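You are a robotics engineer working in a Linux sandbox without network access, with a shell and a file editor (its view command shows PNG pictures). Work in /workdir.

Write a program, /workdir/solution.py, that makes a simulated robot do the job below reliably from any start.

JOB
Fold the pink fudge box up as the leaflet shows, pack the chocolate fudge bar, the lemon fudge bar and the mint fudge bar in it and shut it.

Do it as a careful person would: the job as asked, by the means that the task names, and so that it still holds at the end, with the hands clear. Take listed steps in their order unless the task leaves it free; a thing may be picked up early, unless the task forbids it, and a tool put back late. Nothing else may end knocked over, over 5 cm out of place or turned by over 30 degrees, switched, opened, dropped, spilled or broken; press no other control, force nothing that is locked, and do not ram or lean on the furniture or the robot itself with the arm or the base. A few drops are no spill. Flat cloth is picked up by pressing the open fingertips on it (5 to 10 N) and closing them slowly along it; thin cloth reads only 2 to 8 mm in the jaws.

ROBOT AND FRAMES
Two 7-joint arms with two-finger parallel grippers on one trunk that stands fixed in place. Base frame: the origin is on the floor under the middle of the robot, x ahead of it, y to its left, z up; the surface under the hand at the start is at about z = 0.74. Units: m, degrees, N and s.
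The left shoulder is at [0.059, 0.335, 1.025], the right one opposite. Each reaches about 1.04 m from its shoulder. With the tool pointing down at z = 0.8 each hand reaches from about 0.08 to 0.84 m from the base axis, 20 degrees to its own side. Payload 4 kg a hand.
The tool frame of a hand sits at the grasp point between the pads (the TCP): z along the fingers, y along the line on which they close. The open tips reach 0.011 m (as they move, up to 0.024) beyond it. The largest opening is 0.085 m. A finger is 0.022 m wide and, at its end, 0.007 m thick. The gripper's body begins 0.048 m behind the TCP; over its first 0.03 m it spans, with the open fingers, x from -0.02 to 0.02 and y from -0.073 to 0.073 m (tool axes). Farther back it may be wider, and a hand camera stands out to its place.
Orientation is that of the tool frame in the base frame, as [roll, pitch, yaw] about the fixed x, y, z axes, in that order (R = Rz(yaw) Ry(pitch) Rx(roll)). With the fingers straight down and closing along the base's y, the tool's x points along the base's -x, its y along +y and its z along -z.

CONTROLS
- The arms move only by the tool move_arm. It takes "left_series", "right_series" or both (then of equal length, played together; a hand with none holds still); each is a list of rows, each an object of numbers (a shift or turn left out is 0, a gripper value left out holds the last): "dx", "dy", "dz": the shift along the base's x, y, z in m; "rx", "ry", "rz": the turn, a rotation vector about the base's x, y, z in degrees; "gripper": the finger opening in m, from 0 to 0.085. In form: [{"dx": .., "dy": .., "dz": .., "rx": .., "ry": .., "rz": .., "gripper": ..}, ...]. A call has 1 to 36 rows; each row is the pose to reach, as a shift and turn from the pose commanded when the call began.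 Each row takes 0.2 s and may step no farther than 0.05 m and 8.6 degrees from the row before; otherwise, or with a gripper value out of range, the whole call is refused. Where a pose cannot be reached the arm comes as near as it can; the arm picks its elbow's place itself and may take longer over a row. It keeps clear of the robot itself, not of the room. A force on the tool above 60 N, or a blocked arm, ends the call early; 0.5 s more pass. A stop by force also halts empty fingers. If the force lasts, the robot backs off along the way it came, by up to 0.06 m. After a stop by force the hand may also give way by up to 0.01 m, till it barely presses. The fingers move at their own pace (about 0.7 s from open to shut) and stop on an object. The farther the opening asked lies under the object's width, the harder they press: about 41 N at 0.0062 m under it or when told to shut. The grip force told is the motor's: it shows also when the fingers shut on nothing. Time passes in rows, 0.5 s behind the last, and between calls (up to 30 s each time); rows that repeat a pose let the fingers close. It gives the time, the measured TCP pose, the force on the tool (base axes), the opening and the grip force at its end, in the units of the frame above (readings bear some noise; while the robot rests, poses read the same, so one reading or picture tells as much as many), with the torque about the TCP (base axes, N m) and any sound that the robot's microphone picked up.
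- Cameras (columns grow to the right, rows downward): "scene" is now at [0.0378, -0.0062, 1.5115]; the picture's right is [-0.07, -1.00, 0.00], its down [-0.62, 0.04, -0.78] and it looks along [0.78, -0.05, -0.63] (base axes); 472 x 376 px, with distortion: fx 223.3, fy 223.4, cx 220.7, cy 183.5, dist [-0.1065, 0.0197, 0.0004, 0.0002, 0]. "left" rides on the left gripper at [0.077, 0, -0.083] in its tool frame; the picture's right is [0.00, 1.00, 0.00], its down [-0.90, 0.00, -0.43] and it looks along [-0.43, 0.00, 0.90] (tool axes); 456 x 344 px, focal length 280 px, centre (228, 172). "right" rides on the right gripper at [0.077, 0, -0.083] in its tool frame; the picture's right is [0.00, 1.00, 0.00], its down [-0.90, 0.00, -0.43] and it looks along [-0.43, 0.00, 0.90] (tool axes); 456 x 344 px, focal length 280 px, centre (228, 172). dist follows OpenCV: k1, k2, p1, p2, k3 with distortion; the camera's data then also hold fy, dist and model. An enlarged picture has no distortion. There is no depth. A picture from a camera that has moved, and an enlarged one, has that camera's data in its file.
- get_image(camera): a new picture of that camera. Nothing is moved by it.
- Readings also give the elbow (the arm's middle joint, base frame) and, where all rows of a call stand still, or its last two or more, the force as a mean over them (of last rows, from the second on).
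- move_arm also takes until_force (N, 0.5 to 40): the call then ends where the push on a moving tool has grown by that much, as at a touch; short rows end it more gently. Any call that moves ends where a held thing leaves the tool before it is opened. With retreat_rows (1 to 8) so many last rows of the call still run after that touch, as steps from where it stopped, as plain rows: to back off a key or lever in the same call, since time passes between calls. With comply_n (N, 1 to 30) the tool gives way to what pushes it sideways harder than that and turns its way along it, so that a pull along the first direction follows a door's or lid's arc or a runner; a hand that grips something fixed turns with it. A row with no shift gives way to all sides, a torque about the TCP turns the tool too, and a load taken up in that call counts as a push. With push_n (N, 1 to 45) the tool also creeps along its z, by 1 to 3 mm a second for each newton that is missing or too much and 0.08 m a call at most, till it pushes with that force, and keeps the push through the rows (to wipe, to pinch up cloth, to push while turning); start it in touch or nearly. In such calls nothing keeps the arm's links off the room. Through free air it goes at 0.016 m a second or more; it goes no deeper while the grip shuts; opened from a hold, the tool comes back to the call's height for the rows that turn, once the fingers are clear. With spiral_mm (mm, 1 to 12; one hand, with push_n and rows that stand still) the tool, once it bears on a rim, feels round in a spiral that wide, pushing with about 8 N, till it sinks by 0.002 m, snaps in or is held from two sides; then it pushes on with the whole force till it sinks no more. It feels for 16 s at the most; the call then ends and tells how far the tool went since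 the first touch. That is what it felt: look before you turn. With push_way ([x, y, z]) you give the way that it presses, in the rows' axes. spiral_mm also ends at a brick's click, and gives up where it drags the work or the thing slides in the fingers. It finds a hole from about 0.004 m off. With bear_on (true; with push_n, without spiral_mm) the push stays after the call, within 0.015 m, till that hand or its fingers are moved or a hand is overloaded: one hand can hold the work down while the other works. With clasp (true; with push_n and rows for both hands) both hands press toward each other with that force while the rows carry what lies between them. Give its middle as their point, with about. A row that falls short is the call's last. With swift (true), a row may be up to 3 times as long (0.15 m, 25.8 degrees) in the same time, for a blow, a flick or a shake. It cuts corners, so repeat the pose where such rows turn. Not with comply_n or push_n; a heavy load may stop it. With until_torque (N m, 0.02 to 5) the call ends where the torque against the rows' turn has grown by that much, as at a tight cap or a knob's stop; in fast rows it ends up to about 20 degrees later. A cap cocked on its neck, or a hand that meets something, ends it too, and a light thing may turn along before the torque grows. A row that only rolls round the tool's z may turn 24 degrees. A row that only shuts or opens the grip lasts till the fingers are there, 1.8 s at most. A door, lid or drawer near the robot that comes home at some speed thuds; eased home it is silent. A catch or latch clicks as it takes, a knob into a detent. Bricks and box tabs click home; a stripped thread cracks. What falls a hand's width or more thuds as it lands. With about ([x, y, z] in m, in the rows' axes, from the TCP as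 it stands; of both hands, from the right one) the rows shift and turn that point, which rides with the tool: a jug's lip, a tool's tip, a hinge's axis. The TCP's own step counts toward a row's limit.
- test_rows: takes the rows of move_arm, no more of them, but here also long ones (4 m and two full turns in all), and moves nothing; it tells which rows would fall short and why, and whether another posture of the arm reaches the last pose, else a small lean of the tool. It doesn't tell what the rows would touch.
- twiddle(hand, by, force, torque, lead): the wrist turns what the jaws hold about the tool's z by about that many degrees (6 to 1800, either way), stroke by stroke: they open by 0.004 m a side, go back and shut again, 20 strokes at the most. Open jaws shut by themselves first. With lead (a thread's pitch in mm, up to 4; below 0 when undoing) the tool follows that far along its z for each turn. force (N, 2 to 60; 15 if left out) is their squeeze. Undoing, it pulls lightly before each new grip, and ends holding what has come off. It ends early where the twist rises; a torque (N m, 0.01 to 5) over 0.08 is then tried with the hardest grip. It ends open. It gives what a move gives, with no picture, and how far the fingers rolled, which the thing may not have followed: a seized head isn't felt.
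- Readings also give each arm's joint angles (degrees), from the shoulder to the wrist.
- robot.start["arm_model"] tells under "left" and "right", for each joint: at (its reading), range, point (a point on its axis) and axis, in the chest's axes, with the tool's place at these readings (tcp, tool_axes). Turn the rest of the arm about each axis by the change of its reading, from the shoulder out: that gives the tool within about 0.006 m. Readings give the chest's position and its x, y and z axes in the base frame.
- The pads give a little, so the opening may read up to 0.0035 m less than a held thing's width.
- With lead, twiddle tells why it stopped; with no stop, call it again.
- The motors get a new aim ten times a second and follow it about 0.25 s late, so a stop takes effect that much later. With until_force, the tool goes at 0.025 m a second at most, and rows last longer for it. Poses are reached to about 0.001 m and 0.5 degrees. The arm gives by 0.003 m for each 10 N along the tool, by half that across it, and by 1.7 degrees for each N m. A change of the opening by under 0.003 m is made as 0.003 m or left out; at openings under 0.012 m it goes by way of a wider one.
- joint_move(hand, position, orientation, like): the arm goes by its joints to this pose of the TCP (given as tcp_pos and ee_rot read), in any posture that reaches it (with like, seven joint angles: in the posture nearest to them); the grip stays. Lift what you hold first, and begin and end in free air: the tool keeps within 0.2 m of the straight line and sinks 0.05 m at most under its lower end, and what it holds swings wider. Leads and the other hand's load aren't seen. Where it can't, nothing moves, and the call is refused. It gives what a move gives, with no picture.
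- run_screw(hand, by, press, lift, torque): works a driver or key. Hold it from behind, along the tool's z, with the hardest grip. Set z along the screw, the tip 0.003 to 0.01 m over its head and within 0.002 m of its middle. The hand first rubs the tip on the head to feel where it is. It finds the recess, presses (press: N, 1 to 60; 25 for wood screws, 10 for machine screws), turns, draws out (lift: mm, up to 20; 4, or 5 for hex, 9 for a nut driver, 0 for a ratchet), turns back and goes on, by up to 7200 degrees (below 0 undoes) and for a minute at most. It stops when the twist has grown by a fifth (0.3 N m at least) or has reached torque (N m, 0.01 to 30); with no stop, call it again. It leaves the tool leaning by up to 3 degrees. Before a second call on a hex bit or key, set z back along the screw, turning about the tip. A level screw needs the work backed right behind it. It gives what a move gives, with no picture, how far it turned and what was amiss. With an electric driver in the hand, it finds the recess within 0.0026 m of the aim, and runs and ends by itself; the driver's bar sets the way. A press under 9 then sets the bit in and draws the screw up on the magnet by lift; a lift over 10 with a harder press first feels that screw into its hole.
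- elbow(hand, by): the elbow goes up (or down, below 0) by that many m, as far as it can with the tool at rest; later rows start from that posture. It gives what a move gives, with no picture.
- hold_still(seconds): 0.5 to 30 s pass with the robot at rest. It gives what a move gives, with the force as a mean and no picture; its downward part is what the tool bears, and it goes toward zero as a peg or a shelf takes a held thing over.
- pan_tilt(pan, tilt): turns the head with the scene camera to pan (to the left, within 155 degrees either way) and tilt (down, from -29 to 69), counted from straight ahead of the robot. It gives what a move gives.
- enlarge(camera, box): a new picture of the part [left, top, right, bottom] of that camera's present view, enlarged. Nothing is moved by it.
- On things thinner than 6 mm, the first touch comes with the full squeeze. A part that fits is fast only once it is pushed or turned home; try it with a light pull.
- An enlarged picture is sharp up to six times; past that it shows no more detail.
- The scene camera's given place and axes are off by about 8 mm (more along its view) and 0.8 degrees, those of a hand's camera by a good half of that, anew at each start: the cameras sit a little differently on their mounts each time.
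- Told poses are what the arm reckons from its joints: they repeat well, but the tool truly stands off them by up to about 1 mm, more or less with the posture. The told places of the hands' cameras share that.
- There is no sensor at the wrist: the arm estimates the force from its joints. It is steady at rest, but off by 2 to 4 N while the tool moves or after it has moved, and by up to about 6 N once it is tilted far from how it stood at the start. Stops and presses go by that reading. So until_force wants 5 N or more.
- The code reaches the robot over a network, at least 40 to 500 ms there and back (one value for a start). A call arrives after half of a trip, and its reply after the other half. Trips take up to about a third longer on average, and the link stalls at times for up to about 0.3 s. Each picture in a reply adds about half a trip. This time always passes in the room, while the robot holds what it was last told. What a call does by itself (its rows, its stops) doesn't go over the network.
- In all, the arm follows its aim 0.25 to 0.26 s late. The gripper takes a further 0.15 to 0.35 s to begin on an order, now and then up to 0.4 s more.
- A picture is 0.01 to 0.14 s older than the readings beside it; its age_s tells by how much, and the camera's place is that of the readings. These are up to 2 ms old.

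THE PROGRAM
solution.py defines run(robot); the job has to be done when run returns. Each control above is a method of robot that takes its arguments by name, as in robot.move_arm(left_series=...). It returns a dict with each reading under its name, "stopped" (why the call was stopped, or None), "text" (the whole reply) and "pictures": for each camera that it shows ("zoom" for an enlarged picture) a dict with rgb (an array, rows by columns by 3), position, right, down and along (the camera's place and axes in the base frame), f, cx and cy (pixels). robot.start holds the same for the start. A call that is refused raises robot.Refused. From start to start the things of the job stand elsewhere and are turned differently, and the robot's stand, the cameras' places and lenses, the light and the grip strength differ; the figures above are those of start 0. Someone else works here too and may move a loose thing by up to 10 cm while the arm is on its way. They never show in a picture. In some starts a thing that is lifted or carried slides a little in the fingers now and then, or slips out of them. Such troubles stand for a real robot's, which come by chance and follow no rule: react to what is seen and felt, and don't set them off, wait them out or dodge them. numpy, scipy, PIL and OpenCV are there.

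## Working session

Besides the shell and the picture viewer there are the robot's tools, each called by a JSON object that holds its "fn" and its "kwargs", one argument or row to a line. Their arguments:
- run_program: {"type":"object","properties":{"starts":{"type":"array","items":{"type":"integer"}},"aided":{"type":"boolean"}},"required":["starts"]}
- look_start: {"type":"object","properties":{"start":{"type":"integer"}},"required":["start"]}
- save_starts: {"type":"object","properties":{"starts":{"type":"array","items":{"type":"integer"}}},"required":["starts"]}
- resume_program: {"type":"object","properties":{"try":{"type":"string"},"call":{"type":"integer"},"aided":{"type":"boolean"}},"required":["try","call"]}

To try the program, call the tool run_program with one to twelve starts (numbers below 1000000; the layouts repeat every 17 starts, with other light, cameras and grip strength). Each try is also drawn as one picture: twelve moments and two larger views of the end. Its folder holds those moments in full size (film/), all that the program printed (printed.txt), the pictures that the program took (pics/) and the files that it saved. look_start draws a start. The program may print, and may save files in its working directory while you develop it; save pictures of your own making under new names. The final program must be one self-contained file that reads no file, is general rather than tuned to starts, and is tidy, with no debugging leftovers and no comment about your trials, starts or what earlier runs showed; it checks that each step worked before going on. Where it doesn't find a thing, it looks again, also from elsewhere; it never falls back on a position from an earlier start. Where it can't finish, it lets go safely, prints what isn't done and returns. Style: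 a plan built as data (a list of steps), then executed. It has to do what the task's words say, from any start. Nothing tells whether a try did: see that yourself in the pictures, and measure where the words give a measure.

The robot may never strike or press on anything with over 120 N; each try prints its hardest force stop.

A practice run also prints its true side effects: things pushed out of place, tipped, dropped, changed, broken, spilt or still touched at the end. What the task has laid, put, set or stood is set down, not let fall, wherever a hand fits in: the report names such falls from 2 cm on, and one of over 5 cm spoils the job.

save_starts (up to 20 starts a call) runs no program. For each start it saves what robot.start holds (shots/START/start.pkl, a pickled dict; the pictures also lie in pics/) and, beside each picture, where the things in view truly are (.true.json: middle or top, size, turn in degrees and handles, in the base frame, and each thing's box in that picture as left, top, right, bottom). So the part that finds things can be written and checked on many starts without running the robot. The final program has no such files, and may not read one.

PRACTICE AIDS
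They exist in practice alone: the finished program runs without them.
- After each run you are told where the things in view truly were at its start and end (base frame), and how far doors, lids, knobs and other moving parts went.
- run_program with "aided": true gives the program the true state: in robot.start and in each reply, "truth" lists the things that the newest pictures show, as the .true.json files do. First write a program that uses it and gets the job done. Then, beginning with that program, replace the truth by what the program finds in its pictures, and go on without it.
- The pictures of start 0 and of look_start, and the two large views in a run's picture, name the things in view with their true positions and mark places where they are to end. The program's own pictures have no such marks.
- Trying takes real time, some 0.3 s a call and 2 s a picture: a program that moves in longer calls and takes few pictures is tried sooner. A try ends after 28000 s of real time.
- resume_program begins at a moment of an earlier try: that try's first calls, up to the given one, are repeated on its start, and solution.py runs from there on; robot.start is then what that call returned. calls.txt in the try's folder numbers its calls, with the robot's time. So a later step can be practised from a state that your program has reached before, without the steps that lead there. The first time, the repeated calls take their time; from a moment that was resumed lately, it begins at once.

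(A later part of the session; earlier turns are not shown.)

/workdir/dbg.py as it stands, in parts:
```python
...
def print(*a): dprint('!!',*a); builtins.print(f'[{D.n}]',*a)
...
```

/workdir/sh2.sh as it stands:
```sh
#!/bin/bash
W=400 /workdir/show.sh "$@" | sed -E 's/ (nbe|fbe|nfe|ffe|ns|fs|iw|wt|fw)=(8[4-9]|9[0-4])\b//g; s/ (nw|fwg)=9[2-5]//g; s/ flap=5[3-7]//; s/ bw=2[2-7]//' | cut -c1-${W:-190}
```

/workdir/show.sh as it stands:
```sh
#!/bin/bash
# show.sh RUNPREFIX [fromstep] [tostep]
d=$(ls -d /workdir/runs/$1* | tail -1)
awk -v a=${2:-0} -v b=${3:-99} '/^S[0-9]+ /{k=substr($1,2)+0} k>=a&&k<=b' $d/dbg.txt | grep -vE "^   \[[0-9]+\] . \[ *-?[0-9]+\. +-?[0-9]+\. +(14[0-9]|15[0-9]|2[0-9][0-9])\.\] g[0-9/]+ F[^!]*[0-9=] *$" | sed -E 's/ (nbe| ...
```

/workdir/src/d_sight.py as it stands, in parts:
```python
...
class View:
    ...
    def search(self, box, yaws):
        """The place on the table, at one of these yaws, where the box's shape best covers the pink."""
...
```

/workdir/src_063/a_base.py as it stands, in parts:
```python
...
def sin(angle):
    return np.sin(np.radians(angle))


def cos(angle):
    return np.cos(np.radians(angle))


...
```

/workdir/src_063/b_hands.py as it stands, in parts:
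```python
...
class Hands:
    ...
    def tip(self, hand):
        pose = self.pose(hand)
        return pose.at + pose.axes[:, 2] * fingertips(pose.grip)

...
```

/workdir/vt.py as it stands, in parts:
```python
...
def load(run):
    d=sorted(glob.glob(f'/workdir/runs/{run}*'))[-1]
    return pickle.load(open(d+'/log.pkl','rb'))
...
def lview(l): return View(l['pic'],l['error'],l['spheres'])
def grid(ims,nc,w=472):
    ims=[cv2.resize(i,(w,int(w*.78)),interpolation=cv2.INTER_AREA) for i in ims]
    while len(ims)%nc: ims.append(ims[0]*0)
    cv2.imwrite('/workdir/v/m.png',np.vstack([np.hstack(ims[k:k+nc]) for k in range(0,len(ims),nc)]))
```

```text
truly, parts that move: pink fudge box inner wall turns from 90 (shut) to 0 (open) degrees: -0 at the start, -0.7 to 107.2 on the way, 89.4 at the end; pink fudge box wall top turns from 90 (shut) to 0 (open) degrees: -0 at the start, -0.1 to 97.8 on the way, 89.8 at the end; pink fudge box right front ear turns from 90 (shut) to 0 (open) degrees: -0 at the start, -25.3 to 149.2 on the way, 89.6 at the end; pink fudge box front wall turns from 90 (shut) to 0 (open) degrees: -0 at the start, -0 to 90.6 on the way, 89.4 at the end; pink fudge box right lid wing turns from 90 (shut) to 0 (open) degrees: 0 at the start, 0 to 160.2 on the way, 93.2 at the end; pink fudge box right back ear turns from 90 (shut) to 0 (open) degrees: 0 at the start, -25.3 to 148.2 on the way, 89.4 at the end; pink fudge box lid turns from 90 (shut) to 0 (open) degrees: 0 at the start, -1 to 93.3 on the way, 93.3 at the end; pink fudge box back wall turns from 90 (shut) to 0 (open) degrees: -0 at the start, -2.1 to 90.1 on the way, 87.6 at the end
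[382] finished
[382] t=840 err [2.3 0.8] -0.5 nw=93 nbe=89 lid=93 bw=88 flap=86 ns=89 fwg=93 fbe=90 nfe=90 fs=89 fw=89 wt=90 iw=89 ffe=90 ch[ -3. -52.  16.]/-1/0 le[-5. -6. 16.]/0/0 mi[-1. 47. 16.]/1/0

start 48: the program ran to its end; ended at 912 s after 386 calls; force stops 0; side effects: none; picture: runs/068_start48/film.png
truly, at the start (base frame, m): pink fudge box middle [0.611, 0.097, 0.741], turned 148.0 degrees; chocolate fudge bar middle [0.802, 0.295, 0.753], turned -88.0 degrees; pink fudge box inside top [0.611, 0.096, 0.743], turned 148.0 degrees; lemon fudge bar middle [0.81, 0.09, 0.753], turned -90.0 degrees; mint fudge bar middle [0.801, -0.032, 0.753], turned -89.0 degrees; pink fudge box lid middle [0.496, -0.089, 0.741], turned to -0.0 degrees (shut 90.0, open 0.0); pink fudge box left lid wing middle [0.577, -0.143, 0.741], turned to 0.0 degrees (shut 90.0, open 0.0); pink fudge box right front ear middle [0.58, 0.249, 0.741], turned to -0.0 degrees (shut 90.0, open 0.0); pink fudge box back wall middle [0.552, 0.002, 0.741], turned to -0.0 degrees (shut 90.0, open 0.0); pink fudge box left back ear middle [0.644, -0.054, 0.741], turned to 0.0 degrees (shut 90.0, open 0.0); pink fudge box lid flap middle [0.442, -0.176, 0.741], turned to 0.0 degrees (shut 90.0, open 0.0); pink fudge box right lid wing middle [0.412, -0.041, 0.741], turned to 0.0 degrees (shut 90.0, open 0.0); cake pillar middle [0.53, -0.295, 0.767], turned -90.0 degrees; pink fudge box right side middle [0.52, 0.154, 0.741], turned to -0.0 degrees (shut 90.0, open 0.0); pink fudge box right back ear middle [0.462, 0.058, 0.741], turned to 0.0 degrees (shut 90.0, open 0.0); pink fudge box wall top middle [0.686, 0.217, 0.741], turned to -0.0 degrees (shut 90.0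, open 0.0)
truly, at the end (base frame, m): pink fudge box middle [0.55, 0.132, 0.741], turned -180.0 degrees; pink fudge box inside top [0.55, 0.131, 0.743], turned -180.0 degrees; mint fudge bar middle [0.552, 0.085, 0.756], turned -179.0 degrees; small cake tier middle [0.54, -0.435, 0.764], turned -90.0 degrees; letter o tile middle [0.678, 0.593, 0.753], turned -81.0 degrees; cake pillar middle [0.53, -0.357, 0.767], turned -90.0 degrees; letter r tile middle [0.678, 0.65, 0.753], turned -86.0 degrees; cake pillar middle [0.598, -0.357, 0.767], turned -90.0 degrees; letter t tile middle [0.743, 0.593, 0.753], turned -81.0 degrees; cake pillar middle [0.53, -0.295, 0.767], turned -90.0 degrees; letter p tile middle [0.743, 0.65, 0.753], turned -97.0 degrees; cake pillar middle [0.598, -0.295, 0.767], turned -90.0 degrees; medium cake tier middle [0.73, -0.37, 0.782], turned -70.0 degrees; brass thumb nut middle [0.808, 0.64, 0.749], turned 90.0 degrees; pink fudge box wall top middle [0.55, 0.216, 0.793], turned to 90.4 degrees (shut 90.0, open 0.0); pink fudge box right front ear middle [0.497, 0.215, 0.767], turned to 89.6 degrees (shut 90.0, open 0.0)
truly, parts that move: pink fudge box lid turns from 90 (shut) to 0 (open) degrees: -0 at the start, -1.1 to 92.8 on the way, 92.8 at the end; pink fudge box left lid wing turns from 90 (shut) to 0 (open) degrees: 0 at the start, 0 to 161.2 on the way, 93.6 at the end; pink fudge box right front ear turns from 90 (shut) to 0 (open) degrees: -0 at the start, -26.9 to 148.9 on the way, 89.6 at the end; pink fudge box back wall turns from 90 (shut) to 0 (open) degrees: -0 at the start, -1.9 to 90.2 on the way, 87.5 at the end; pink fudge box left back ear turns from 90 (shut) to 0 (open) degrees: 0 at the start, -15.9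 to 146.5 on the way, 89.4 at the end; pink fudge box lid flap turns from 90 (shut) to 0 (open) degrees: 0 at the start, 0 to 108.6 on the way, 86.9 at the end; pink fudge box right lid wing turns from 90 (shut) to 0 (open) degrees: 0 at the start, 0 to 159.2 on the way, 92.7 at the end; pink fudge box right side turns from 90 (shut) to 0 (open) degrees: -0 at the start, -0 to 145.9 on the way, 89.6 at the end
[386] finished
[386] t=911 err [ 1.1 -1.3] -0.1 lid=93 fwg=94 bw=88 fbe=89 flap=87 nw=93 nbe=89 fs=89 ns=90 fw=89 nfe=90 wt=90 iw=89 ffe=90 ch[ -4. -52.  16.]/-1/0 le[ 1. -4. 16.]/0/0 mi[-2. 47. 16.]/1/0

start 49: the program ran to its end; ended at 96 s after 57 calls; force stops 0; side effects: none; picture: runs/068_start49/film.png
truly, at the start (base frame, m): pink fudge box middle [0.592, 0.148, 0.741], turned -179.0 degrees; chocolate fudge bar middle [0.743, 0.193, 0.753], turned -85.0 degrees; pink fudge box inside top [0.592, 0.146, 0.743], turned -179.0 degrees; lemon fudge bar middle [0.759, 0.045, 0.753], turned -90.0 degrees; mint fudge bar middle [0.729, -0.229, 0.753], turned -108.0 degrees; pink fudge box right lid wing middle [0.5, -0.077, 0.741], turned to 0.0 degrees (shut 90.0, open 0.0); pink fudge box lid flap middle [0.599, -0.173, 0.741], turned to 0.0 degrees (shut 90.0, open 0.0); pink fudge box lid middle [0.597, -0.071, 0.741], turned to 0.0 degrees (shut 90.0, open 0.0); pink fudge box right back ear middle [0.487, 0.034, 0.741], turned to 0.0 degrees (shut 90.0, open 0.0); pink fudge box left lid wing middle [0.693, -0.072, 0.741], turned to 0.0 degrees (shut 90.0, open 0.0); cake pillar middle [0.548, -0.345, 0.767], turned -90.0 degrees; pink fudge box back wall middle [0.594, 0.036, 0.741], turned to -0.0 degrees (shut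 90.0, open 0.0); cake pillar middle [0.48, -0.345, 0.767], turned -90.0 degrees; pink fudge box right front ear middle [0.482, 0.258, 0.741], turned to -0.0 degrees (shut 90.0, open 0.0); pink fudge box wall top middle [0.588, 0.289, 0.741], turned to -0.0 degrees (shut 90.0, open 0.0); pink fudge box inner wall middle [0.588, 0.318, 0.741], turned to -0.0 degrees (shut 90.0, open 0.0)
truly, at the end (base frame, m): pink fudge box middle [0.592, 0.148, 0.741], turned -179.0 degrees; chocolate fudge bar middle [0.743, 0.193, 0.753], turned -85.0 degrees; pink fudge box inside top [0.592, 0.146, 0.743], turned -179.0 degrees; lemon fudge bar middle [0.759, 0.045, 0.753], turned -90.0 degrees; mint fudge bar middle [0.729, -0.229, 0.753], turned -108.0 degrees; small cake tier middle [0.49, -0.485, 0.764], turned -90.0 degrees; cake pillar middle [0.48, -0.407, 0.767], turned -90.0 degrees; letter r tile middle [0.628, 0.6, 0.753], turned -86.0 degrees; letter o tile middle [0.628, 0.543, 0.753], turned -81.0 degrees; cake pillar middle [0.548, -0.407, 0.767], turned -90.0 degrees; cake pillar middle [0.48, -0.345, 0.767], turned -90.0 degrees; letter p tile middle [0.693, 0.6, 0.753], turned -97.0 degrees; letter t tile middle [0.693, 0.543, 0.753], turned -81.0 degrees; cake pillar middle [0.548, -0.345, 0.767], turned -90.0 degrees; medium cake tier middle [0.68, -0.42, 0.782], turned -70.0 degrees; embosser rail middle [0.648, 0.805, 0.761], turned -90.0 degrees
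truly, parts that move: pink fudge box right lid wing turns from 90 (shut) to 0 (open) degrees: 0 at the start, 0 to 0 on the way, 0 at the end; pink fudge box lid flap turns from 90 (shut) to 0 (open) degrees: 0 at the start, 0 to 0 on the way, 0 at the end; pink fudge box lid turns from 90 (shut) to 0 (open) degrees: 0 at the start, 0 to 0 on the way, 0 at the end; pink fudge box right back ear turns from 90 (shut) to 0 (open) degrees: 0 at the start, 0 to 0 on the way, 0 at the end; pink fudge box left lid wing turns from 90 (shut) to 0 (open) degrees: 0 at the start, 0 to 0 on the way, 0 at the end; pink fudge box back wall turns from 90 (shut) to 0 (open) degrees: -0 at the start, -0 to -0 on the way, -0 at the end; pink fudge box right front ear turns from 90 (shut) to 0 (open) degrees: -0 at the start, -0 to -0 on the way, -0 at the end; pink fudge box wall top turns from 90 (shut) to 0 (open) degrees: -0 at the start, -0 to -0 on the way, -0 at the end
[13] Could not find the blank: the blank was moved while it was measured.
[24] Could not find the blank: the blank was moved while it was measured.
[35] Could not find the blank: the blank was moved while it was measured.
[46] Could not find the blank: the blank was moved while it was measured.
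[57] Could not find the blank: the blank was moved while it was measured.
[57] GAVE UP at 0 find the blank
[57] t=96 err [3.1 2.1] 0.6

start 50: the program ran to its end; ended at 859 s after 377 calls; force stops 0; side effects: none; picture: runs/068_start50/film.png
truly, at the start (base frame, m): pink fudge box middle [0.571, -0.003, 0.741], turned 173.0 degrees; chocolate fudge bar middle [0.808, 0.162, 0.753], turned -80.0 degrees; pink fudge box inside top [0.571, -0.005, 0.743], turned 173.0 degrees; lemon fudge bar middle [0.806, 0.006, 0.753], turned -93.0 degrees; mint fudge bar middle [0.805, -0.129, 0.753], turned -101.0 degrees; pink fudge box right lid wing middle [0.446, -0.211, 0.741], turned to 0.0 degrees (shut 90.0, open 0.0); pink fudge box lid middle [0.543, -0.22, 0.741], turned to 0.0 degrees (shut 90.0, open 0.0); pink fudge box lid flap middle [0.529, -0.322, 0.741], turned to 0.0 degrees (shut 90.0, open 0.0); cake pillar middle [0.53, -0.395, 0.767], turned -90.0 degrees; cake pillar middle [0.598, -0.395, 0.767], turned -90.0 degrees; pink fudge box back wall middle [0.557, -0.114, 0.741], turned to -0.0 degrees (shut 90.0, open 0.0); pink fudge box right back ear middle [0.45, -0.1, 0.741], turned to 0.0 degrees (shut 90.0, open 0.0); pink fudge box left lid wing middle [0.638, -0.236, 0.741], turned to 0.0 degrees (shut 90.0, open 0.0); pink fudge box right front ear middle [0.48, 0.122, 0.741], turned to -0.0 degrees (shut 90.0, open 0.0); cake pillar middle [0.53, -0.457, 0.767], turned -90.0 degrees; cake pillar middle [0.598, -0.457, 0.767], turned -90.0 degrees
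truly, at the end (base frame, m): pink fudge box middle [0.553, 0.068, 0.741], turned 180.0 degrees; chocolate fudge bar middle [0.556, 0.12, 0.756], turned 179.0 degrees; pink fudge box inside top [0.553, 0.067, 0.743], turned 180.0 degrees; lemon fudge bar middle [0.553, 0.074, 0.756], turned -1.0 degrees; mint fudge bar middle [0.555, 0.023, 0.756], turned -179.0 degrees; small cake tier middle [0.54, -0.535, 0.764], turned -90.0 degrees; cake pillar middle [0.53, -0.457, 0.767], turned -90.0 degrees; cake pillar middle [0.598, -0.457, 0.767], turned -90.0 degrees; cake pillar middle [0.53, -0.395, 0.767], turned -90.0 degrees; cake pillar middle [0.598, -0.395, 0.767], turned -90.0 degrees; letter r tile middle [0.678, 0.55, 0.753], turned -86.0 degrees; letter o tile middle [0.678, 0.493, 0.753], turned -81.0 degrees; medium cake tier middle [0.73, -0.47, 0.782], turned -70.0 degrees; letter p tile middle [0.743, 0.55, 0.753], turned -97.0 degrees; letter t tile middle [0.743, 0.493, 0.753], turned -81.0 degrees; embosser rail middle [0.698, 0.755, 0.761], turned -90.0 degrees
truly, parts that move: pink fudge box right lid wing turns from 90 (shut) to 0 (open) degrees: 0 at the start, 0 to 160.2 on the way, 93.3 at the end; pink fudge box lid turns from 90 (shut) to 0 (open) degrees: 0 at the start, -1.1 to 93.4 on the way, 93.4 at the end; pink fudge box lid flap turns from 90 (shut) to 0 (open) degrees: 0 at the start, 0 to 108.4 on the way, 86.3 at the end; pink fudge box back wall turns from 90 (shut) to 0 (open) degrees: -0 at the start, -2 to 90 on the way, 87.6 at the end; pink fudge box right back ear turns from 90 (shut) to 0 (open) degrees: 0 at the start, -26.5 to 148.9 on the way, 89.4 at the end; pink fudge box left lid wing turns from 90 (shut) to 0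 (open) degrees: 0 at the start, 0 to 160 on the way, 93 at the end; pink fudge box right front ear turns from 90 (shut) to 0 (open) degrees: -0 at the start, -26.6 to 148.4 on the way, 89.6 at the end; pink fudge box left back ear turns from 90 (shut) to 0 (open) degrees: 0 at the start, -16.8 to 148.1 on the way, 89.4 at the end
[377] finished
[377] t=858 err [1.5 1. ] 0.2 nw=93 lid=93 flap=86 bw=88 nbe=89 fwg=93 fbe=89 ns=90 fs=89 fw=89 nfe=90 wt=92 iw=87 ffe=90 ch[ -3. -52.  16.]/-1/0 le[ 0. -6. 16.]/-1/0 mi[-2. 45. 16.]/1/0

start 51: the program ran to its end; ended at 860 s after 362 calls; force stops 0; side effects: none; picture: runs/068_start51/film.png
truly, at the start (base frame, m): pink fudge box middle [0.633, 0.13, 0.741], turned 179.0 degrees; chocolate fudge bar middle [0.792, 0.218, 0.753], turned -78.0 degrees; pink fudge box inside top [0.633, 0.128, 0.743], turned 179.0 degrees; lemon fudge bar middle [0.806, 0.065, 0.753], turned -89.0 degrees; mint fudge bar middle [0.816, -0.294, 0.753], turned 15.0 degrees; pink fudge box right lid wing middle [0.531, -0.091, 0.741], turned to 0.0 degrees (shut 90.0, open 0.0); pink fudge box lid flap middle [0.625, -0.192, 0.741], turned to 0.0 degrees (shut 90.0, open 0.0); pink fudge box right front ear middle [0.528, 0.245, 0.741], turned to -0.0 degrees (shut 90.0, open 0.0); pink fudge box lid middle [0.628, -0.089, 0.741], turned to 0.0 degrees (shut 90.0, open 0.0); cake pillar middle [0.53, -0.395, 0.767], turned -90.0 degrees; cake pillar middle [0.598, -0.395, 0.767], turned -90.0 degrees; pink fudge box right side middle [0.525, 0.132, 0.741], turned to -0.0 degrees (shut 90.0, open 0.0); pink fudge box right back ear middle [0.523, 0.02, 0.741], turned to 0.0 degrees (shut 90.0, open 0.0); pink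 fudge box wall top middle [0.636, 0.271, 0.741], turned to -0.0 degrees (shut 90.0, open 0.0); pink fudge box inner wall middle [0.636, 0.299, 0.741], turned to -0.0 degrees (shut 90.0, open 0.0); pink fudge box front wall middle [0.635, 0.242, 0.741], turned to -0.0 degrees (shut 90.0, open 0.0)
truly, at the end (base frame, m): pink fudge box middle [0.549, 0.131, 0.741], turned -180.0 degrees; pink fudge box inside top [0.549, 0.129, 0.743], turned -180.0 degrees; mint fudge bar middle [0.555, 0.084, 0.756], turned 0.0 degrees; small cake tier middle [0.54, -0.535, 0.764], turned -90.0 degrees; cake pillar middle [0.53, -0.457, 0.767], turned -90.0 degrees; cake pillar middle [0.598, -0.457, 0.767], turned -90.0 degrees; cake pillar middle [0.53, -0.395, 0.767], turned -90.0 degrees; cake pillar middle [0.598, -0.395, 0.767], turned -90.0 degrees; letter r tile middle [0.678, 0.55, 0.753], turned -86.0 degrees; letter o tile middle [0.678, 0.493, 0.753], turned -81.0 degrees; medium cake tier middle [0.73, -0.47, 0.782], turned -70.0 degrees; letter p tile middle [0.743, 0.55, 0.753], turned -97.0 degrees; letter t tile middle [0.743, 0.493, 0.753], turned -81.0 degrees; embosser rail middle [0.698, 0.755, 0.761], turned -90.0 degrees; letter g tile middle [0.588, 0.875, 0.753], turned -90.0 degrees; brass thumb nut middle [0.808, 0.54, 0.749], turned 90.0 degrees
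truly, parts that move: pink fudge box right lid wing turns from 90 (shut) to 0 (open) degrees: 0 at the start, 0 to 159 on the way, 92.5 at the end; pink fudge box lid flap turns from 90 (shut) to 0 (open) degrees: 0 at the start, 0 to 108.9 on the way, 86.5 at the end; pink fudge box right front ear turns from 90 (shut) to 0 (open) degrees: -0 at the start, -27.2 to 151.1 on the way, 89.6 at the end; pink fudge box lid turns from 90 (shut) to 0 (open) degrees: 0 at the start, -1.1 to 93.2 on the way, 93.2 at the end; pink fudge box right side turns from 90 (shut) to 0 (open) degrees: -0 at the start, -0 to 146 on the way, 89.5 at the end; pink fudge box right back ear turns from 90 (shut) to 0 (open) degrees: 0 at the start, -27.1 to 148.4 on the way, 89.4 at the end; pink fudge box wall top turns from 90 (shut) to 0 (open) degrees: -0 at the start, -0.1 to 98.1 on the way, 91.5 at the end; pink fudge box inner wall turns from 90 (shut) to 0 (open) degrees: -0 at the start, -0.4 to 110 on the way, 87.7 at the end
[362] finished
[362] t=859 err [ 0.1 -1.5] -0.3 nw=92 flap=86 lid=93 nbe=89 fwg=93 bw=88 ns=90 fbe=89 nfe=90 fw=89 wt=92 iw=88 ffe=90 fs=89 ch[ -2. -51.  16.]/-1/0 le[ 0. -4. 16.]/1/0 mi[-6. 47. 16.]/0/0

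start 52: the program ran to its end; ended at 768 s after 348 calls; force stops 0; side effects: none; picture: runs/068_start52/film.png
truly, at the start (base frame, m): pink fudge box middle [0.518, 0.077, 0.741], turned 168.0 degrees; chocolate fudge bar middle [0.742, 0.264, 0.753], turned -86.0 degrees; pink fudge box inside top [0.518, 0.075, 0.743], turned 168.0 degrees; lemon fudge bar middle [0.748, 0.076, 0.753], turned -96.0 degrees; mint fudge bar middle [0.74, -0.176, 0.753], turned 96.0 degrees; pink fudge box inner wall middle [0.554, 0.242, 0.741], turned to -0.0 degrees (shut 90.0, open 0.0); pink fudge box wall top middle [0.548, 0.215, 0.741], turned to -0.0 degrees (shut 90.0, open 0.0); pink fudge box right front ear middle [0.438, 0.21, 0.741], turned to -0.0 degrees (shut 90.0, open 0.0); pink fudge box front wall middle [0.542, 0.186, 0.741], turned to -0.0 degrees (shut 90.0, open 0.0); pink fudge box left lid wing middle [0.565, -0.161, 0.741], turned to 0.0 degrees (shut 90.0, open 0.0); pink fudge box lid middle [0.471, -0.137, 0.741], turned to -0.0 degrees (shut 90.0, open 0.0); pink fudge box lid flap middle [0.449, -0.237, 0.741], turned to 0.0 degrees (shut 90.0, open 0.0); pink fudge box back wall middle [0.494, -0.033, 0.741], turned to -0.0 degrees (shut 90.0, open 0.0); pink fudge box left back ear middle [0.599, -0.055, 0.741], turned to 0.0 degrees (shut 90.0, open 0.0); cake pillar middle [0.548, -0.345, 0.767], turned -90.0 degrees; pink fudge box right lid wing middle [0.376, -0.12, 0.741], turned to 0.0 degrees (shut 90.0, open 0.0)
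truly, at the end (base frame, m): pink fudge box middle [0.499, 0.09, 0.741], turned -180.0 degrees; pink fudge box inside top [0.499, 0.089, 0.743], turned -180.0 degrees; lemon fudge bar middle [0.5, 0.099, 0.756], turned 0.0 degrees; mint fudge bar middle [0.493, 0.046, 0.756], turned 1.0 degrees; small cake tier middle [0.49, -0.485, 0.764], turned -90.0 degrees; cake pillar middle [0.48, -0.407, 0.767], turned -90.0 degrees; letter r tile middle [0.628, 0.6, 0.753], turned -86.0 degrees; letter o tile middle [0.628, 0.543, 0.753], turned -81.0 degrees; cake pillar middle [0.548, -0.407, 0.767], turned -90.0 degrees; cake pillar middle [0.48, -0.345, 0.767], turned -90.0 degrees; letter p tile middle [0.693, 0.6, 0.753], turned -97.0 degrees; letter t tile middle [0.693, 0.543, 0.753], turned -81.0 degrees; cake pillar middle [0.548, -0.345, 0.767], turned -90.0 degrees; medium cake tier middle [0.68, -0.42, 0.782], turned -70.0 degrees; brass thumb nut middle [0.758, 0.59, 0.749], turned 90.0 degrees; embosser rail middle [0.648, 0.805, 0.761], turned -90.0 degrees
truly, parts that move: pink fudge box inner wall turns from 90 (shut) to 0 (open) degrees: -0 at the start, -0.4 to 109.4 on the way, 87.4 at the end; pink fudge box wall top turns from 90 (shut) to 0 (open) degrees: -0 at the start, -0.1 to 97.8 on the way, 91.8 at the end; pink fudge box right front ear turns from 90 (shut) to 0 (open) degrees: -0 at the start, -27.9 to 149.3 on the way, 89.6 at the end; pink fudge box front wall turns from 90 (shut) to 0 (open) degrees: -0 at the start, -0 to 90.6 on the way, 89.4 at the end; pink fudge box left lid wing turns from 90 (shut) to 0 (open) degrees: 0 at the start, 0 to 160.8 on the way, 93.4 at the end; pink fudge box lid turns from 90 (shut) to 0 (open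) degrees: -0 at the start, -1.1 to 93.2 on the way, 93.2 at the end; pink fudge box lid flap turns from 90 (shut) to 0 (open) degrees: 0 at the start, 0 to 110.2 on the way, 86.5 at the end; pink fudge box back wall turns from 90 (shut) to 0 (open) degrees: -0 at the start, -2.1 to 90.5 on the way, 87.6 at the end
[348] finished
[348] t=767 err [0.8 1.7] -0.7 fwg=93 lid=93 flap=86 bw=88 fbe=89 nw=93 nbe=90 fs=89 ns=90 fw=89 nfe=90 wt=92 ffe=90 iw=87 ch[  0. -53.  16.]/-1/0 le[-1. -9. 16.]/0/0 mi[ 6. 44. 16.]/1/0

start 58: the program ran to its end; ended at 744 s after 338 calls; force stops 0; side effects: none; picture: runs/068_start58/film.png
truly, at the start (base frame, m): pink fudge box middle [0.537, 0.165, 0.741], turned 21.0 degrees; chocolate fudge bar middle [0.73, 0.133, 0.753], turned 130.0 degrees; pink fudge box inside top [0.536, 0.167, 0.743], turned 21.0 degrees; lemon fudge bar middle [0.725, -0.094, 0.753], turned 83.0 degrees; mint fudge bar middle [0.598, -0.132, 0.753], turned 103.0 degrees; pink fudge box back wall middle [0.497, 0.27, 0.741], turned to 0.0 degrees (shut 90.0, open 0.0); pink fudge box lid middle [0.46, 0.37, 0.741], turned to 0.0 degrees (shut 90.0, open 0.0); pink fudge box right lid wing middle [0.549, 0.407, 0.741], turned to 0.0 degrees (shut 90.0, open 0.0); pink fudge box right back ear middle [0.598, 0.307, 0.741], turned to 0.0 degrees (shut 90.0, open 0.0); pink fudge box left lid wing middle [0.368, 0.339, 0.741], turned to 0.0 degrees (shut 90.0, open 0.0); pink fudge box left back ear middle [0.397, 0.232, 0.741], turned to 0.0 degrees (shut 90.0, open 0.0); pink fudge box lid flap middle [0.424, 0.466, 0.741], turned to -0.0 degrees (shut 90.0, open 0.0); pink fudge box right side middle [0.637, 0.203, 0.741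], turned to -0.0 degrees (shut 90.0, open 0.0); pink fudge box left side middle [0.437, 0.127, 0.741], turned to -0.0 degrees (shut 90.0, open 0.0); letter o tile middle [0.628, 0.543, 0.753], turned -81.0 degrees; cake pillar middle [0.48, -0.345, 0.767], turned -90.0 degrees
truly, at the end (base frame, m): pink fudge box middle [0.503, 0.18, 0.741], turned 1.0 degrees; chocolate fudge bar middle [0.508, 0.128, 0.756], turned -177.0 degrees; pink fudge box inside top [0.503, 0.182, 0.743], turned 1.0 degrees; lemon fudge bar middle [0.498, 0.175, 0.756], turned 0.0 degrees; mint fudge bar middle [0.498, 0.225, 0.756], turned 1.0 degrees; small cake tier middle [0.49, -0.485, 0.764], turned -90.0 degrees; cake pillar middle [0.48, -0.407, 0.767], turned -90.0 degrees; letter r tile middle [0.628, 0.6, 0.753], turned -86.0 degrees; letter o tile middle [0.628, 0.543, 0.753], turned -81.0 degrees; cake pillar middle [0.548, -0.407, 0.767], turned -90.0 degrees; cake pillar middle [0.48, -0.345, 0.767], turned -90.0 degrees; letter p tile middle [0.693, 0.6, 0.753], turned -97.0 degrees; letter t tile middle [0.693, 0.543, 0.753], turned -81.0 degrees; cake pillar middle [0.548, -0.345, 0.767], turned -90.0 degrees; medium cake tier middle [0.68, -0.42, 0.782], turned -70.0 degrees; embosser rail middle [0.648, 0.805, 0.761], turned -90.0 degrees
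truly, parts that move: pink fudge box back wall turns from 90 (shut) to 0 (open) degrees: 0 at the start, -2 to 90.2 on the way, 87.6 at the end; pink fudge box lid turns from 90 (shut) to 0 (open) degrees: 0 at the start, -1.7 to 93.2 on the way, 93.2 at the end; pink fudge box right lid wing turns from 90 (shut) to 0 (open) degrees: 0 at the start, 0 to 160.9 on the way, 93.4 at the end; pink fudge box right back ear turns from 90 (shut) to 0 (open) degrees: 0 at the start, -18.8 to 146.1 on the way, 89.4 at the end; pink fudge box left lid wing turns from 90 (shut) to 0 (open) degrees: 0 at the start, 0 to 160 on the way, 93.2 at the end; pink fudge box left back ear turns from 90 (shut) to 0 (open) degrees: 0 at the start, -27.8 to 150 on the way, 89.5 at the end; pink fudge box lid flap turns from 90 (shut) to 0 (open) degrees: -0 at the start, -0 to 107.5 on the way, 86.6 at the end; pink fudge box right side turns from 90 (shut) to 0 (open) degrees: -0 at the start, -0 to 143 on the way, 89.4 at the end
[338] finished
[338] t=744 err [-0.1 -1.9] -0.2 flap=87 fwg=93 lid=93 nw=93 ns=90 fw=89 nfe=90 wt=89 bw=88 fs=89 nbe=90 iw=90 ffe=90 fbe=89 ch[ -4. -52.  16.]/2/0 le[ 5. -5. 16.]/-1/0 mi[ 4. 45. 16.]/0/0
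```

```bash
cd /workdir; grep -E '^(S|  L|!!)' runs/068_start49/dbg.txt | head -12; cat vt.py | head -40; python3 - <<'E'
import pickle,numpy as np
L=pickle.load(open('/workdir/runs/068_start49/log.pkl','rb'))
for l in L[:16]: print(l['n'],l['pic']['rgb'].shape,round(l['pic']['f']),round(l['pic']['cx']),l['box'] and [round(l['box'][0][k],4) for k in ('x','y','yaw')])
E
```

```text
S0 [0] t=0 find the blank
  L[5] sup 281 0.65  err [0.2 2.5] 0.1 
  L[13] sup 281 0.67  err [3. 2.] 0.6 
!! Could not find the blank: the blank was moved while it was measured.
  L[16] sup 281 0.69  err [2.2 2.2] 0.6 
  L[24] sup 281 0.67  err [3.2 2.1] 0.1 
!! Could not find the blank: the blank was moved while it was measured.
  L[27] sup 281 0.67  err [2.8 2.2] 0.6 
  L[35] sup 281 0.67  err [3.2 2.1] 0.0 
!! Could not find the blank: the blank was moved while it was measured.
  L[38] sup 281 0.63  err [-0.2  2.3] 0.1 
  L[46] sup 281 0.66  err [3.1 2. ] 0.6 
import pickle,sys,time,glob
exec(''.join(open(f).read() for f in sorted(glob.glob('/workdir/src/[a-g]_*.py'))))
np.set_printoptions(precision=2,suppress=True,linewidth=200,legacy="1.25")
def overlay(v,box,sc=2):
    im=cv2.resize(v.picture['rgb'][:,:,::-1]*(0.6+0.4*v.clear[...,None]),None,fx=sc,fy=sc,interpolation=cv2.INTER_CUBIC).clip(0,255).astype(np.uint8)
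    ch,px,n=v.borders(box); su=v.support(box)[1]
    for p,s in zip(px,su): cv2.circle(im,tuple(int(round(k*16)) for k in ((p+.5)*sc-.5)),20,(255,0,0) if s>.5 else (0,255,255),-1,shift=4)
    return im
def own(reading,h):
    R=Rotation.from_euler('xyz',reading[h+'_ee_rot'],degrees=True).as_matrix(); p=vec(*reading[h+'_tcp_pos'])
    return [(p+R@vec(0,y,z),r) for y,z,r in((0,.015,.018),(0,0,.02),(0,-.02,.024),(.04,-.035,.025),(-.04,-.035,.025))]
def mirror_of(yaw): return 1 if cos(yaw)<0 else -1
def survey(log):
    v=View(log[0]['pic'],np.zeros(6))
    b=v.search(Box(dict(x=.55,y=0,yaw=0),1),np.arange(0,360,5)); b=Box(b.values,mirror_of(b['yaw'])); b=v.fit(b)
    V={h:[View(l['pic'],np.zeros(6),own(l['reading'],h)) for l in log if l['cam']==h] for h in SIDE}
    return b,V
def load(run):
    d=sorted(glob.glob(f'/workdir/runs/{run}*'))[-1]
    return pickle.load(open(d+'/log.pkl','rb'))
def tbox(l,base=None):
    m=l['box'][1]; near='right' if m==1 else 'left'; v=dict(l['box'][0]); t=l['T']['pink fudge box']
    for n,q in l['T'].items():
        if 'now' in q and n.startswith('pink fudge box '): v[n[15:].replace('lid wing','wing').replace('lid flap','flap').replace(near,'near').replace('left','far').replace('right','far')]=q['now']
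    v.update(x=t['centre'][0],y=t['centre'][1],yaw=v['yaw']+wrap(t['yaw']-v['yaw'])); return Box(v,m)
def lview(l): return View(l['pic'],l['error'],l['spheres'])
def grid(ims,nc,w=472):
    ims=[cv2.resize(i,(w,int(w*.78)),interpolation=cv2.INTER_AREA) for i in ims]
    while len(ims)%nc: ims.append(ims[0]*0)
    cv2.imwrite('/workdir/v/m.png',np.vstack([np.hstack(ims[k:k+nc]) for k in range(0,len(ims),nc)]))
4 (376, 472, 3) 290 221 None
5 (376, 472, 3) 714 306 [np.float64(0.5916), np.float64(0.1553), np.float64(181.0188)]
7 (344, 456, 3) 280 228 [np.float64(0.5922), np.float64(0.1505), np.float64(180.8513)]
9 (344, 456, 3) 280 228 [np.float64(0.5922), np.float64(0.1505), np.float64(180.8513)]
11 (344, 456, 3) 280 228 [np.float64(0.5922), np.float64(0.1505), np.float64(180.8513)]
13 (376, 472, 3) 715 301 [np.float64(0.5922), np.float64(0.1505), np.float64(180.8513)]
15 (376, 472, 3) 290 221 [np.float64(0.595), np.float64(0.15), np.float64(180.4118)]
16 (376, 472, 3) 715 303 [np.float64(0.5916), np.float64(0.1544), np.float64(181.081)]
18 (344, 456, 3) 280 228 [np.float64(0.5942), np.float64(0.1503), np.float64(180.4441)]
20 (344, 456, 3) 280 228 [np.float64(0.5942), np.float64(0.1503), np.float64(180.4441)]
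22 (344, 456, 3) 280 228 [np.float64(0.5942), np.float64(0.1503), np.float64(180.4441)]
24 (376, 472, 3) 715 301 [np.float64(0.5942), np.float64(0.1503), np.float64(180.4441)]
26 (376, 472, 3) 290 221 [np.float64(0.5951), np.float64(0.1501), np.float64(180.8962)]
27 (376, 472, 3) 712 304 [np.float64(0.5916), np.float64(0.1546), np.float64(181.0664)]
29 (344, 456, 3) 280 228 [np.float64(0.5947), np.float64(0.1503), np.float64(180.4328)]
31 (344, 456, 3) 280 228 [np.float64(0.5947), np.float64(0.1503), np.float64(180.4328)]
```

```bash
cd /workdir && W=200 ./sh2.sh 068_start43 19 19 | sed -E 's/ (ch|le|mi)\[[^ ]* [^ ]* [^ ]*//g; s/ (ch|le|mi)\[.*//' | head -70
```

```text
S19 [340] t=776 shut the lid
 L[341] sup 397 0.94 front wall 90/90 back wall 23/24 lid 0/-1 err [0.8 0.7] 0.3
 [343] l [-0 -119 80] g70/0 F[1 0 -0] err [0.8 0.7] 0.3 
 [345] r [0 326 135] g0/18 F[-0 1 0] err [0.8 0.7] 0.3 
 L[346] sup 397 0.94 err [0.7 0.7] 0.2
 [347] l [0 -98 18] g70/0 F[2 0 -0] err [0.7 0.7] 0.2 
 [348] r [0 327 55] g0/18 F[1 2 0] err [0.7 0.7] 0.2 
 [349] r [0 277 55] g0/18 F[-1 2 2] err [0.7 0.7] 0.2 
 [350] r [-0 -26 120] g0/12 F[1 2 2] err [0.7 0.7] 0.2 lid=60 
 [351] l [1 -101 161] g20/0 F[1 -0 -1] err [0.7 0.7] 0.2 lid=60 
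 [352] l [0 -86 117] g20/0 F[2 -1 0] err [0.7 0.7] 0.2 flap=60 lid=60 
 [354] r [-0 139 120] g70/0 F[1 1 -0] err [0.7 0.7] 0.2 flap=60 lid=61 bw=90 
 [355] r [0 99 25] g70/0 F[1 3 -0] err [0.7 0.7] 0.2 flap=61 lid=60 bw=90 
 [356] l [-0 -79 60] g20/0 F[2 -4 0] err [0.7 0.7] 0.2 flap=109 lid=82 bw=86 
 [357] l [0 -95 58] g20/0 F[1 -0 -1] err [0.7 -1.3] 0.2 flap=90 lid=79 bw=86 
 [358] l [-0 -55 96] g20/0 F[1 -1 1] err [0.7 -1.3] 0.2 flap=89 lid=79 bw=86 
 [359] l [-3 -55 96] g18/0 F[2 -2 6] err [0.7 -1.3] 0.2 flap=89 lid=80 bw=86 wt=95 stopped in row 7 (left hand): the force on the tool passed its l
!! Could not shut the lid: stopped in row 7 (left hand): the force on the tool passed its limit at 70 N (the readings are from after the stop)
 L[364] sup 248 0.79 front wall 90/90 back wall 90/86 lid 75/79 err [1.2 -0.9] 1.0 flap=89 lid=79 bw=86
 [366] l [0 -119 80] g70/0 F[2 -1 0] err [1.2 -0.9] 1.0 flap=89 lid=79 bw=86 
 [367] r [-0 -13 163] g0/18 F[1 2 0] err [1.2 -0.9] 1.0 flap=89 lid=79 bw=86 
 [368] r [-0 -12 163] g0/18 F[2 2 1] err [1.2 -0.9] 1.0 flap=89 lid=79 bw=86 
 L[369] sup 213 0.58 err [1.8 -1.1] 0.8 flap=89 lid=79 bw=86
 [370] l [1 -99 19] g70/0 F[-0 0 -0] err [1.8 -0.1] 0.8 flap=89 lid=79 bw=86 
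 [371] r [-1 -12 84] g0/12 F[1 3 3] err [1.8 -0.1] 0.8 flap=89 lid=79 bw=86 
 [372] r [-6 -55 93] g0/12 F[1 16 15] err [0.8 -6.1] -0.2 flap=95 lid=75 bw=86 
 [373] r [-0 -26 121] g0/18 F[0 2 -0] err [3.8 -0 ] -0.2 flap=89 lid=79 bw=86 
 [375] l [0 -85 115] g20/0 F[1 -1 0] err [3.8 -0 ] -0.2 flap=89 lid=79 bw=86 
 [377] r [0 138 120] g70/0 F[0 1 -0] err [3.8 -0 ] -0.2 flap=89 lid=79 bw=86 
 [378] r [-1 99 25] g70/0 F[1 2 0] err [3.8 -1 ] -0.2 flap=89 lid=79 bw=86 
 [379] l [-4 -72 94] g12/2 F[1 -2 5] err [3.8 -2 ] -0.2 flap=89 lid=79 bw=86 wt=95 stopped in row 18 (left hand): the force on the tool passed its 
!! Could not shut the lid: stopped in row 18 (left hand): the force on the tool passed its limit at 63 N (the readings are from after the stop)
 L[384] sup 286 0.67 front wall 90/90 back wall 85/86 lid 35/79 err [2 0.5] 0.2 flap=89 lid=79 bw=86
 [386] l [1 -118 79] g70/0 F[2 -0 -0] err [2 0.5] 0.2 flap=89 lid=79 bw=86 
 L[389] sup 323 0.65 err [1.7 0.5] 0.1 flap=89 lid=79 bw=86
 [390] l [0 -98 18] g70/0 F[1 0 -0] err [1.7 0.5] 0.1 flap=89 lid=79 bw=86 
 [393] r [0 -26 119] g0/18 F[1 2 1] err [1.7 0.5] 0.1 flap=89 lid=79 bw=86 
 [395] l [0 -84 115] g20/0 F[2 -0 0] err [1.7 0.5] 0.1 flap=89 lid=79 bw=86 
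 [397] r [1 138 120] g70/0 F[0 2 1] err [1.7 0.5] 0.1 flap=89 lid=79 bw=86 
 [398] r [-0 98 25] g70/0 F[1 1 -0] err [0.8 -1.6] 0.1 flap=89 lid=79 bw=86 
 [399] l [-3 -72 93] g20/0 F[3 -3 4] err [0.8 -1.6] 0.1 flap=89 lid=80 bw=86 wt=95 stopped in row 18 (left hand): the force on the tool passed its 
!! Could not shut the lid: stopped in row 18 (left hand): the force on the tool passed its limit at 64 N (the readings are from after the stop)
 L[404] sup 338 0.89 front wall 90/90 back wall 48/54 lid 50/49 err [0.8 1.9] 0.3 flap=61 lid=49 bw=54
 [406] l [0 -118 80] g70/0 F[1 -1 -0] err [0.8 1.9] 0.3 flap=61 lid=47 bw=54 
 L[409] sup 338 0.89 err [1 2.1] 0.4 flap=61 lid=47 bw=54
 [410] l [0 -98 19] g70/0 F[2 -1 -1] err [1 2.1] 0.4 flap=61 lid=47 bw=54 
 [411] r [-0 162 161] g0/18 F[1 2 1] err [1 2.1] 0.4 flap=61 lid=47 bw=54 
 [412] r [-0 112 162] g0/18 F[1 1 0] err [1 2.1] 0.4 flap=61 lid=47 bw=54 
 [413] r [-1 -26 120] g0/13 F[1 2 1] err [-1 2] 0.4 flap=60 lid=67 nw=91 bw=54 
 [415] l [1 -84 116] g20/0 F[1 -1 0] err [-1 2] 0.4 flap=60 lid=67 nw=91 bw=54 
 [417] r [-0 138 120] g70/0 F[1 2 0] err [-1 2] 0.4 flap=61 lid=66 nw=91 bw=84 
 [418] r [-0 99 25] g71/1 F[2 4 1] err [-0.9 -2 ] 0.4 flap=66 lid=65 nw=91 bw=84 
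 [419] l [-0 -77 59] g20/0 F[2 -2 1] err [-0.9 -1 ] 0.4 flap=113 lid=80 nw=91 bw=86 
 [420] l [0 -94 58] g20/0 F[0 0 -0] err [-0.9 -1 ] 0.4 flap=92 lid=80 nw=91 bw=86 
 [421] l [0 -55 95] g20/0 F[2 -1 -0] err [-0.9 -1 ] 0.4 flap=92 lid=80 nw=91 bw=86 
 [422] l [0 -55 55] g20/0 F[1 -1 -0] err [-0.9 -1 ] 0.4 flap=87 lid=93 nw=91 bw=88 
 [423] l [0 -55 55] g20/0 F[1 -1 -1] err [-0.9 -1 ] 0.4 flap=87 lid=93 nw=91 bw=88 
 [424] l [-0 -55 95] g20/0 F[1 0 -1] err [-0.9 -1 ] 0.4 flap=87 lid=93 nw=91 bw=88 
 [425] r [-0 128 31] g70/0 F[1 0 1] err [-0.9 -1 ] 0.4 flap=87 lid=93 nw=91 bw=88 
 L[431] sup 319 0.79 lid 92/93 front wall 90/90 back wall 88/88 lid 92/93 err [1 0.5] 0.4 flap=87 lid=93 nw=91 bw=88
!! finished
!! t=1015 err [1 0.5] 0.4 flap=87 lid=93 nw=91 bw=88
```

```bash
cd /workdir && python3 - <<'E'
import glob,re,numpy as np
for d in sorted(glob.glob('runs/06[1378]_*')):
    ls=open(d+'/dbg.txt').read().split('S19 ')
    if len(ls)<2: continue
    ls=[l for l in ls[1].split('\n') if l.startswith('   [')]
    for i,l in enumerate(ls):
        m=re.search(r'flap=(\d+)',l)
        if m and int(m.group(1))>100:
            out=[]
            for q in ls[i:i+3]:
                g=lambda k:int(re.search(r' '+k+r'=(-?\d+)',q).group(1))
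                bw,lid,fl=g('bw'),g('lid'),g('flap'); r=np.radians
                y=86.6+51*np.cos(r(bw))+163*np.cos(r(bw+lid))+42*np.cos(r(bw+lid+fl)); z=1.5+51*np.sin(r(bw))+163*np.sin(r(bw+lid))+42*np.sin(r(bw+lid+fl))
                out.append(f"{bw}/{lid}/{fl} tip({y:.0f},{z:.0f})")
            print(d[5:],' '.join(re.search(r'\] (. \[.*?\]) g\S+ (F\[.*?\])',l).groups()).replace('.',''),' | '.join(out),'wt',g('wt'),'iw',g('iw')); break
E
python3 - <<'E'
exec(open('/workdir/vt.py').read())
L=load('068_start49')
ims=[]
for l in (L[0],L[1],L[3]):
    v=lview(l); ims.append(l['pic']['rgb'][:,:,::-1].copy())
for l in (L[0],L[1],L[3]):
    v=lview(l); ims.append(cv2.cvtColor((np.clip(v.pink*.7+.15,0,1)*255).astype(np.uint8),cv2.COLOR_GRAY2BGR))
grid(ims,3)
E
```

```text
061_start26 l [ -1 -79  59] F[ 2 -3 -1] 87/82/109 tip(-65,42) | 87/82/93 tip(-77,42) | 86/82/92 tip(-77,45) wt 94 iw 85
061_start27 r [ -1 -79  59] F[-2 -4 -1] 87/82/112 tip(-63,42) | 87/82/92 tip(-77,42) | 87/82/92 tip(-77,42) wt 90 iw 89
063_start19 l [ -1 -79  60] F[-2 -5 -0] 87/82/111 tip(-63,42) | 86/81/92 tip(-77,48) | 86/81/92 tip(-77,48) wt 92 iw 87
063_start20 l [ -0 -79  59] F[-1 -4  0] 87/82/111 tip(-63,42) | 87/82/92 tip(-77,42) | 87/82/92 tip(-77,42) wt 94 iw 85
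063_start24 r [ -0 -79  59] F[ 2 -5  2] 86/82/108 tip(-65,44) | 86/81/92 tip(-77,48) | 86/81/92 tip(-77,48) wt 89 iw 90
063_start29 l [ -1 -79  60] F[ 1 -4  3] 86/82/110 tip(-63,45) | 87/82/92 tip(-77,42) | 87/82/92 tip(-77,42) wt 93 iw 86
063_start30 l [ -0 -79  59] F[-2 -2 -0] 87/82/108 tip(-66,42) | 87/82/92 tip(-77,42) | 87/82/92 tip(-77,42) wt 89 iw 90
063_start31 l [ -1 -79  60] F[-2 -3  1] 86/82/109 tip(-64,45) | 87/82/92 tip(-77,42) | 87/82/92 tip(-77,42) wt 92 iw 88
063_start32 l [ -0 -79  60] F[-1 -2 -1] 86/82/111 tip(-63,45) | 86/82/92 tip(-77,45) | 86/82/92 tip(-77,45) wt 93 iw 86
063_start33 l [ -0 -80  60] F[ 2 -6 -0] 87/82/108 tip(-66,42) | 87/83/92 tip(-77,39) | 87/83/92 tip(-77,39) wt 94 iw 85
063_start38 l [ -1 -79  60] F[-1 -3  2] 86/82/109 tip(-64,45) | 87/82/92 tip(-77,42) | 87/82/92 tip(-77,42) wt 90 iw 89
063_start40 r [ -0 -79  60] F[ 0 -2  2] 86/82/108 tip(-65,44) | 87/82/92 tip(-77,42) | 86/82/92 tip(-77,45) wt 90 iw 90
067_start41 r [ -1 -79  59] F[ 0 -4  1] 86/82/108 tip(-65,44) | 87/81/92 tip(-77,45) | 86/81/92 tip(-77,48) wt 87 iw 92
068_start42 l [ -1 -79  60] F[ 1 -2  1] 86/82/110 tip(-63,45) | 87/82/92 tip(-77,42) | 86/82/92 tip(-77,45) wt 92 iw 87
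068_start43 l [ -0 -79  60] F[ 2 -4  0] 86/82/109 tip(-64,45) | 86/79/90 tip(-78,54) | 86/79/89 tip(-79,54) wt 94 iw 86
068_start44 r [ -0 -79  59] F[ 1 -4  3] 87/82/113 tip(-62,42) | 86/81/92 tip(-77,48) | 86/81/92 tip(-77,48) wt 90 iw 90
068_start45 l [ -1 -79  59] F[-3 -4  4] 87/83/111 tip(-63,40) | 87/83/92 tip(-77,39) | 87/83/92 tip(-77,39) wt 90 iw 89
068_start46 l [ -0 -79  60] F[-1 -4 -0] 86/82/109 tip(-64,45) | 86/81/92 tip(-77,48) | 86/81/92 tip(-77,48) wt 92 iw 87
068_start47 l [ -0 -80  59] F[-1 -3 -0] 87/82/105 tip(-68,42) | 87/82/92 tip(-77,42) | 87/82/92 tip(-77,42) wt 90 iw 89
068_start48 l [ -0 -78  61] F[ 0 -5  3] 86/82/109 tip(-64,45) | 87/82/92 tip(-77,42) | 87/82/92 tip(-77,42) wt 90 iw 89
068_start50 l [ -1 -79  59] F[-1 -3  2] 87/82/108 tip(-66,42) | 86/82/92 tip(-77,45) | 86/82/92 tip(-77,45) wt 92 iw 87
068_start51 l [ -0 -79  60] F[ 1 -2  2] 87/82/109 tip(-65,42) | 87/82/92 tip(-77,42) | 87/82/92 tip(-77,42) wt 92 iw 88
068_start52 l [ -1 -78  59] F[ 2 -4 -1] 87/82/110 tip(-64,42) | 87/82/92 tip(-77,42) | 87/82/92 tip(-77,42) wt 92 iw 87
068_start58 r [ -1 -80  59] F[-1 -4  1] 87/82/108 tip(-66,42) | 87/82/92 tip(-77,42) | 87/82/92 tip(-77,42) wt 89 iw 90
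```

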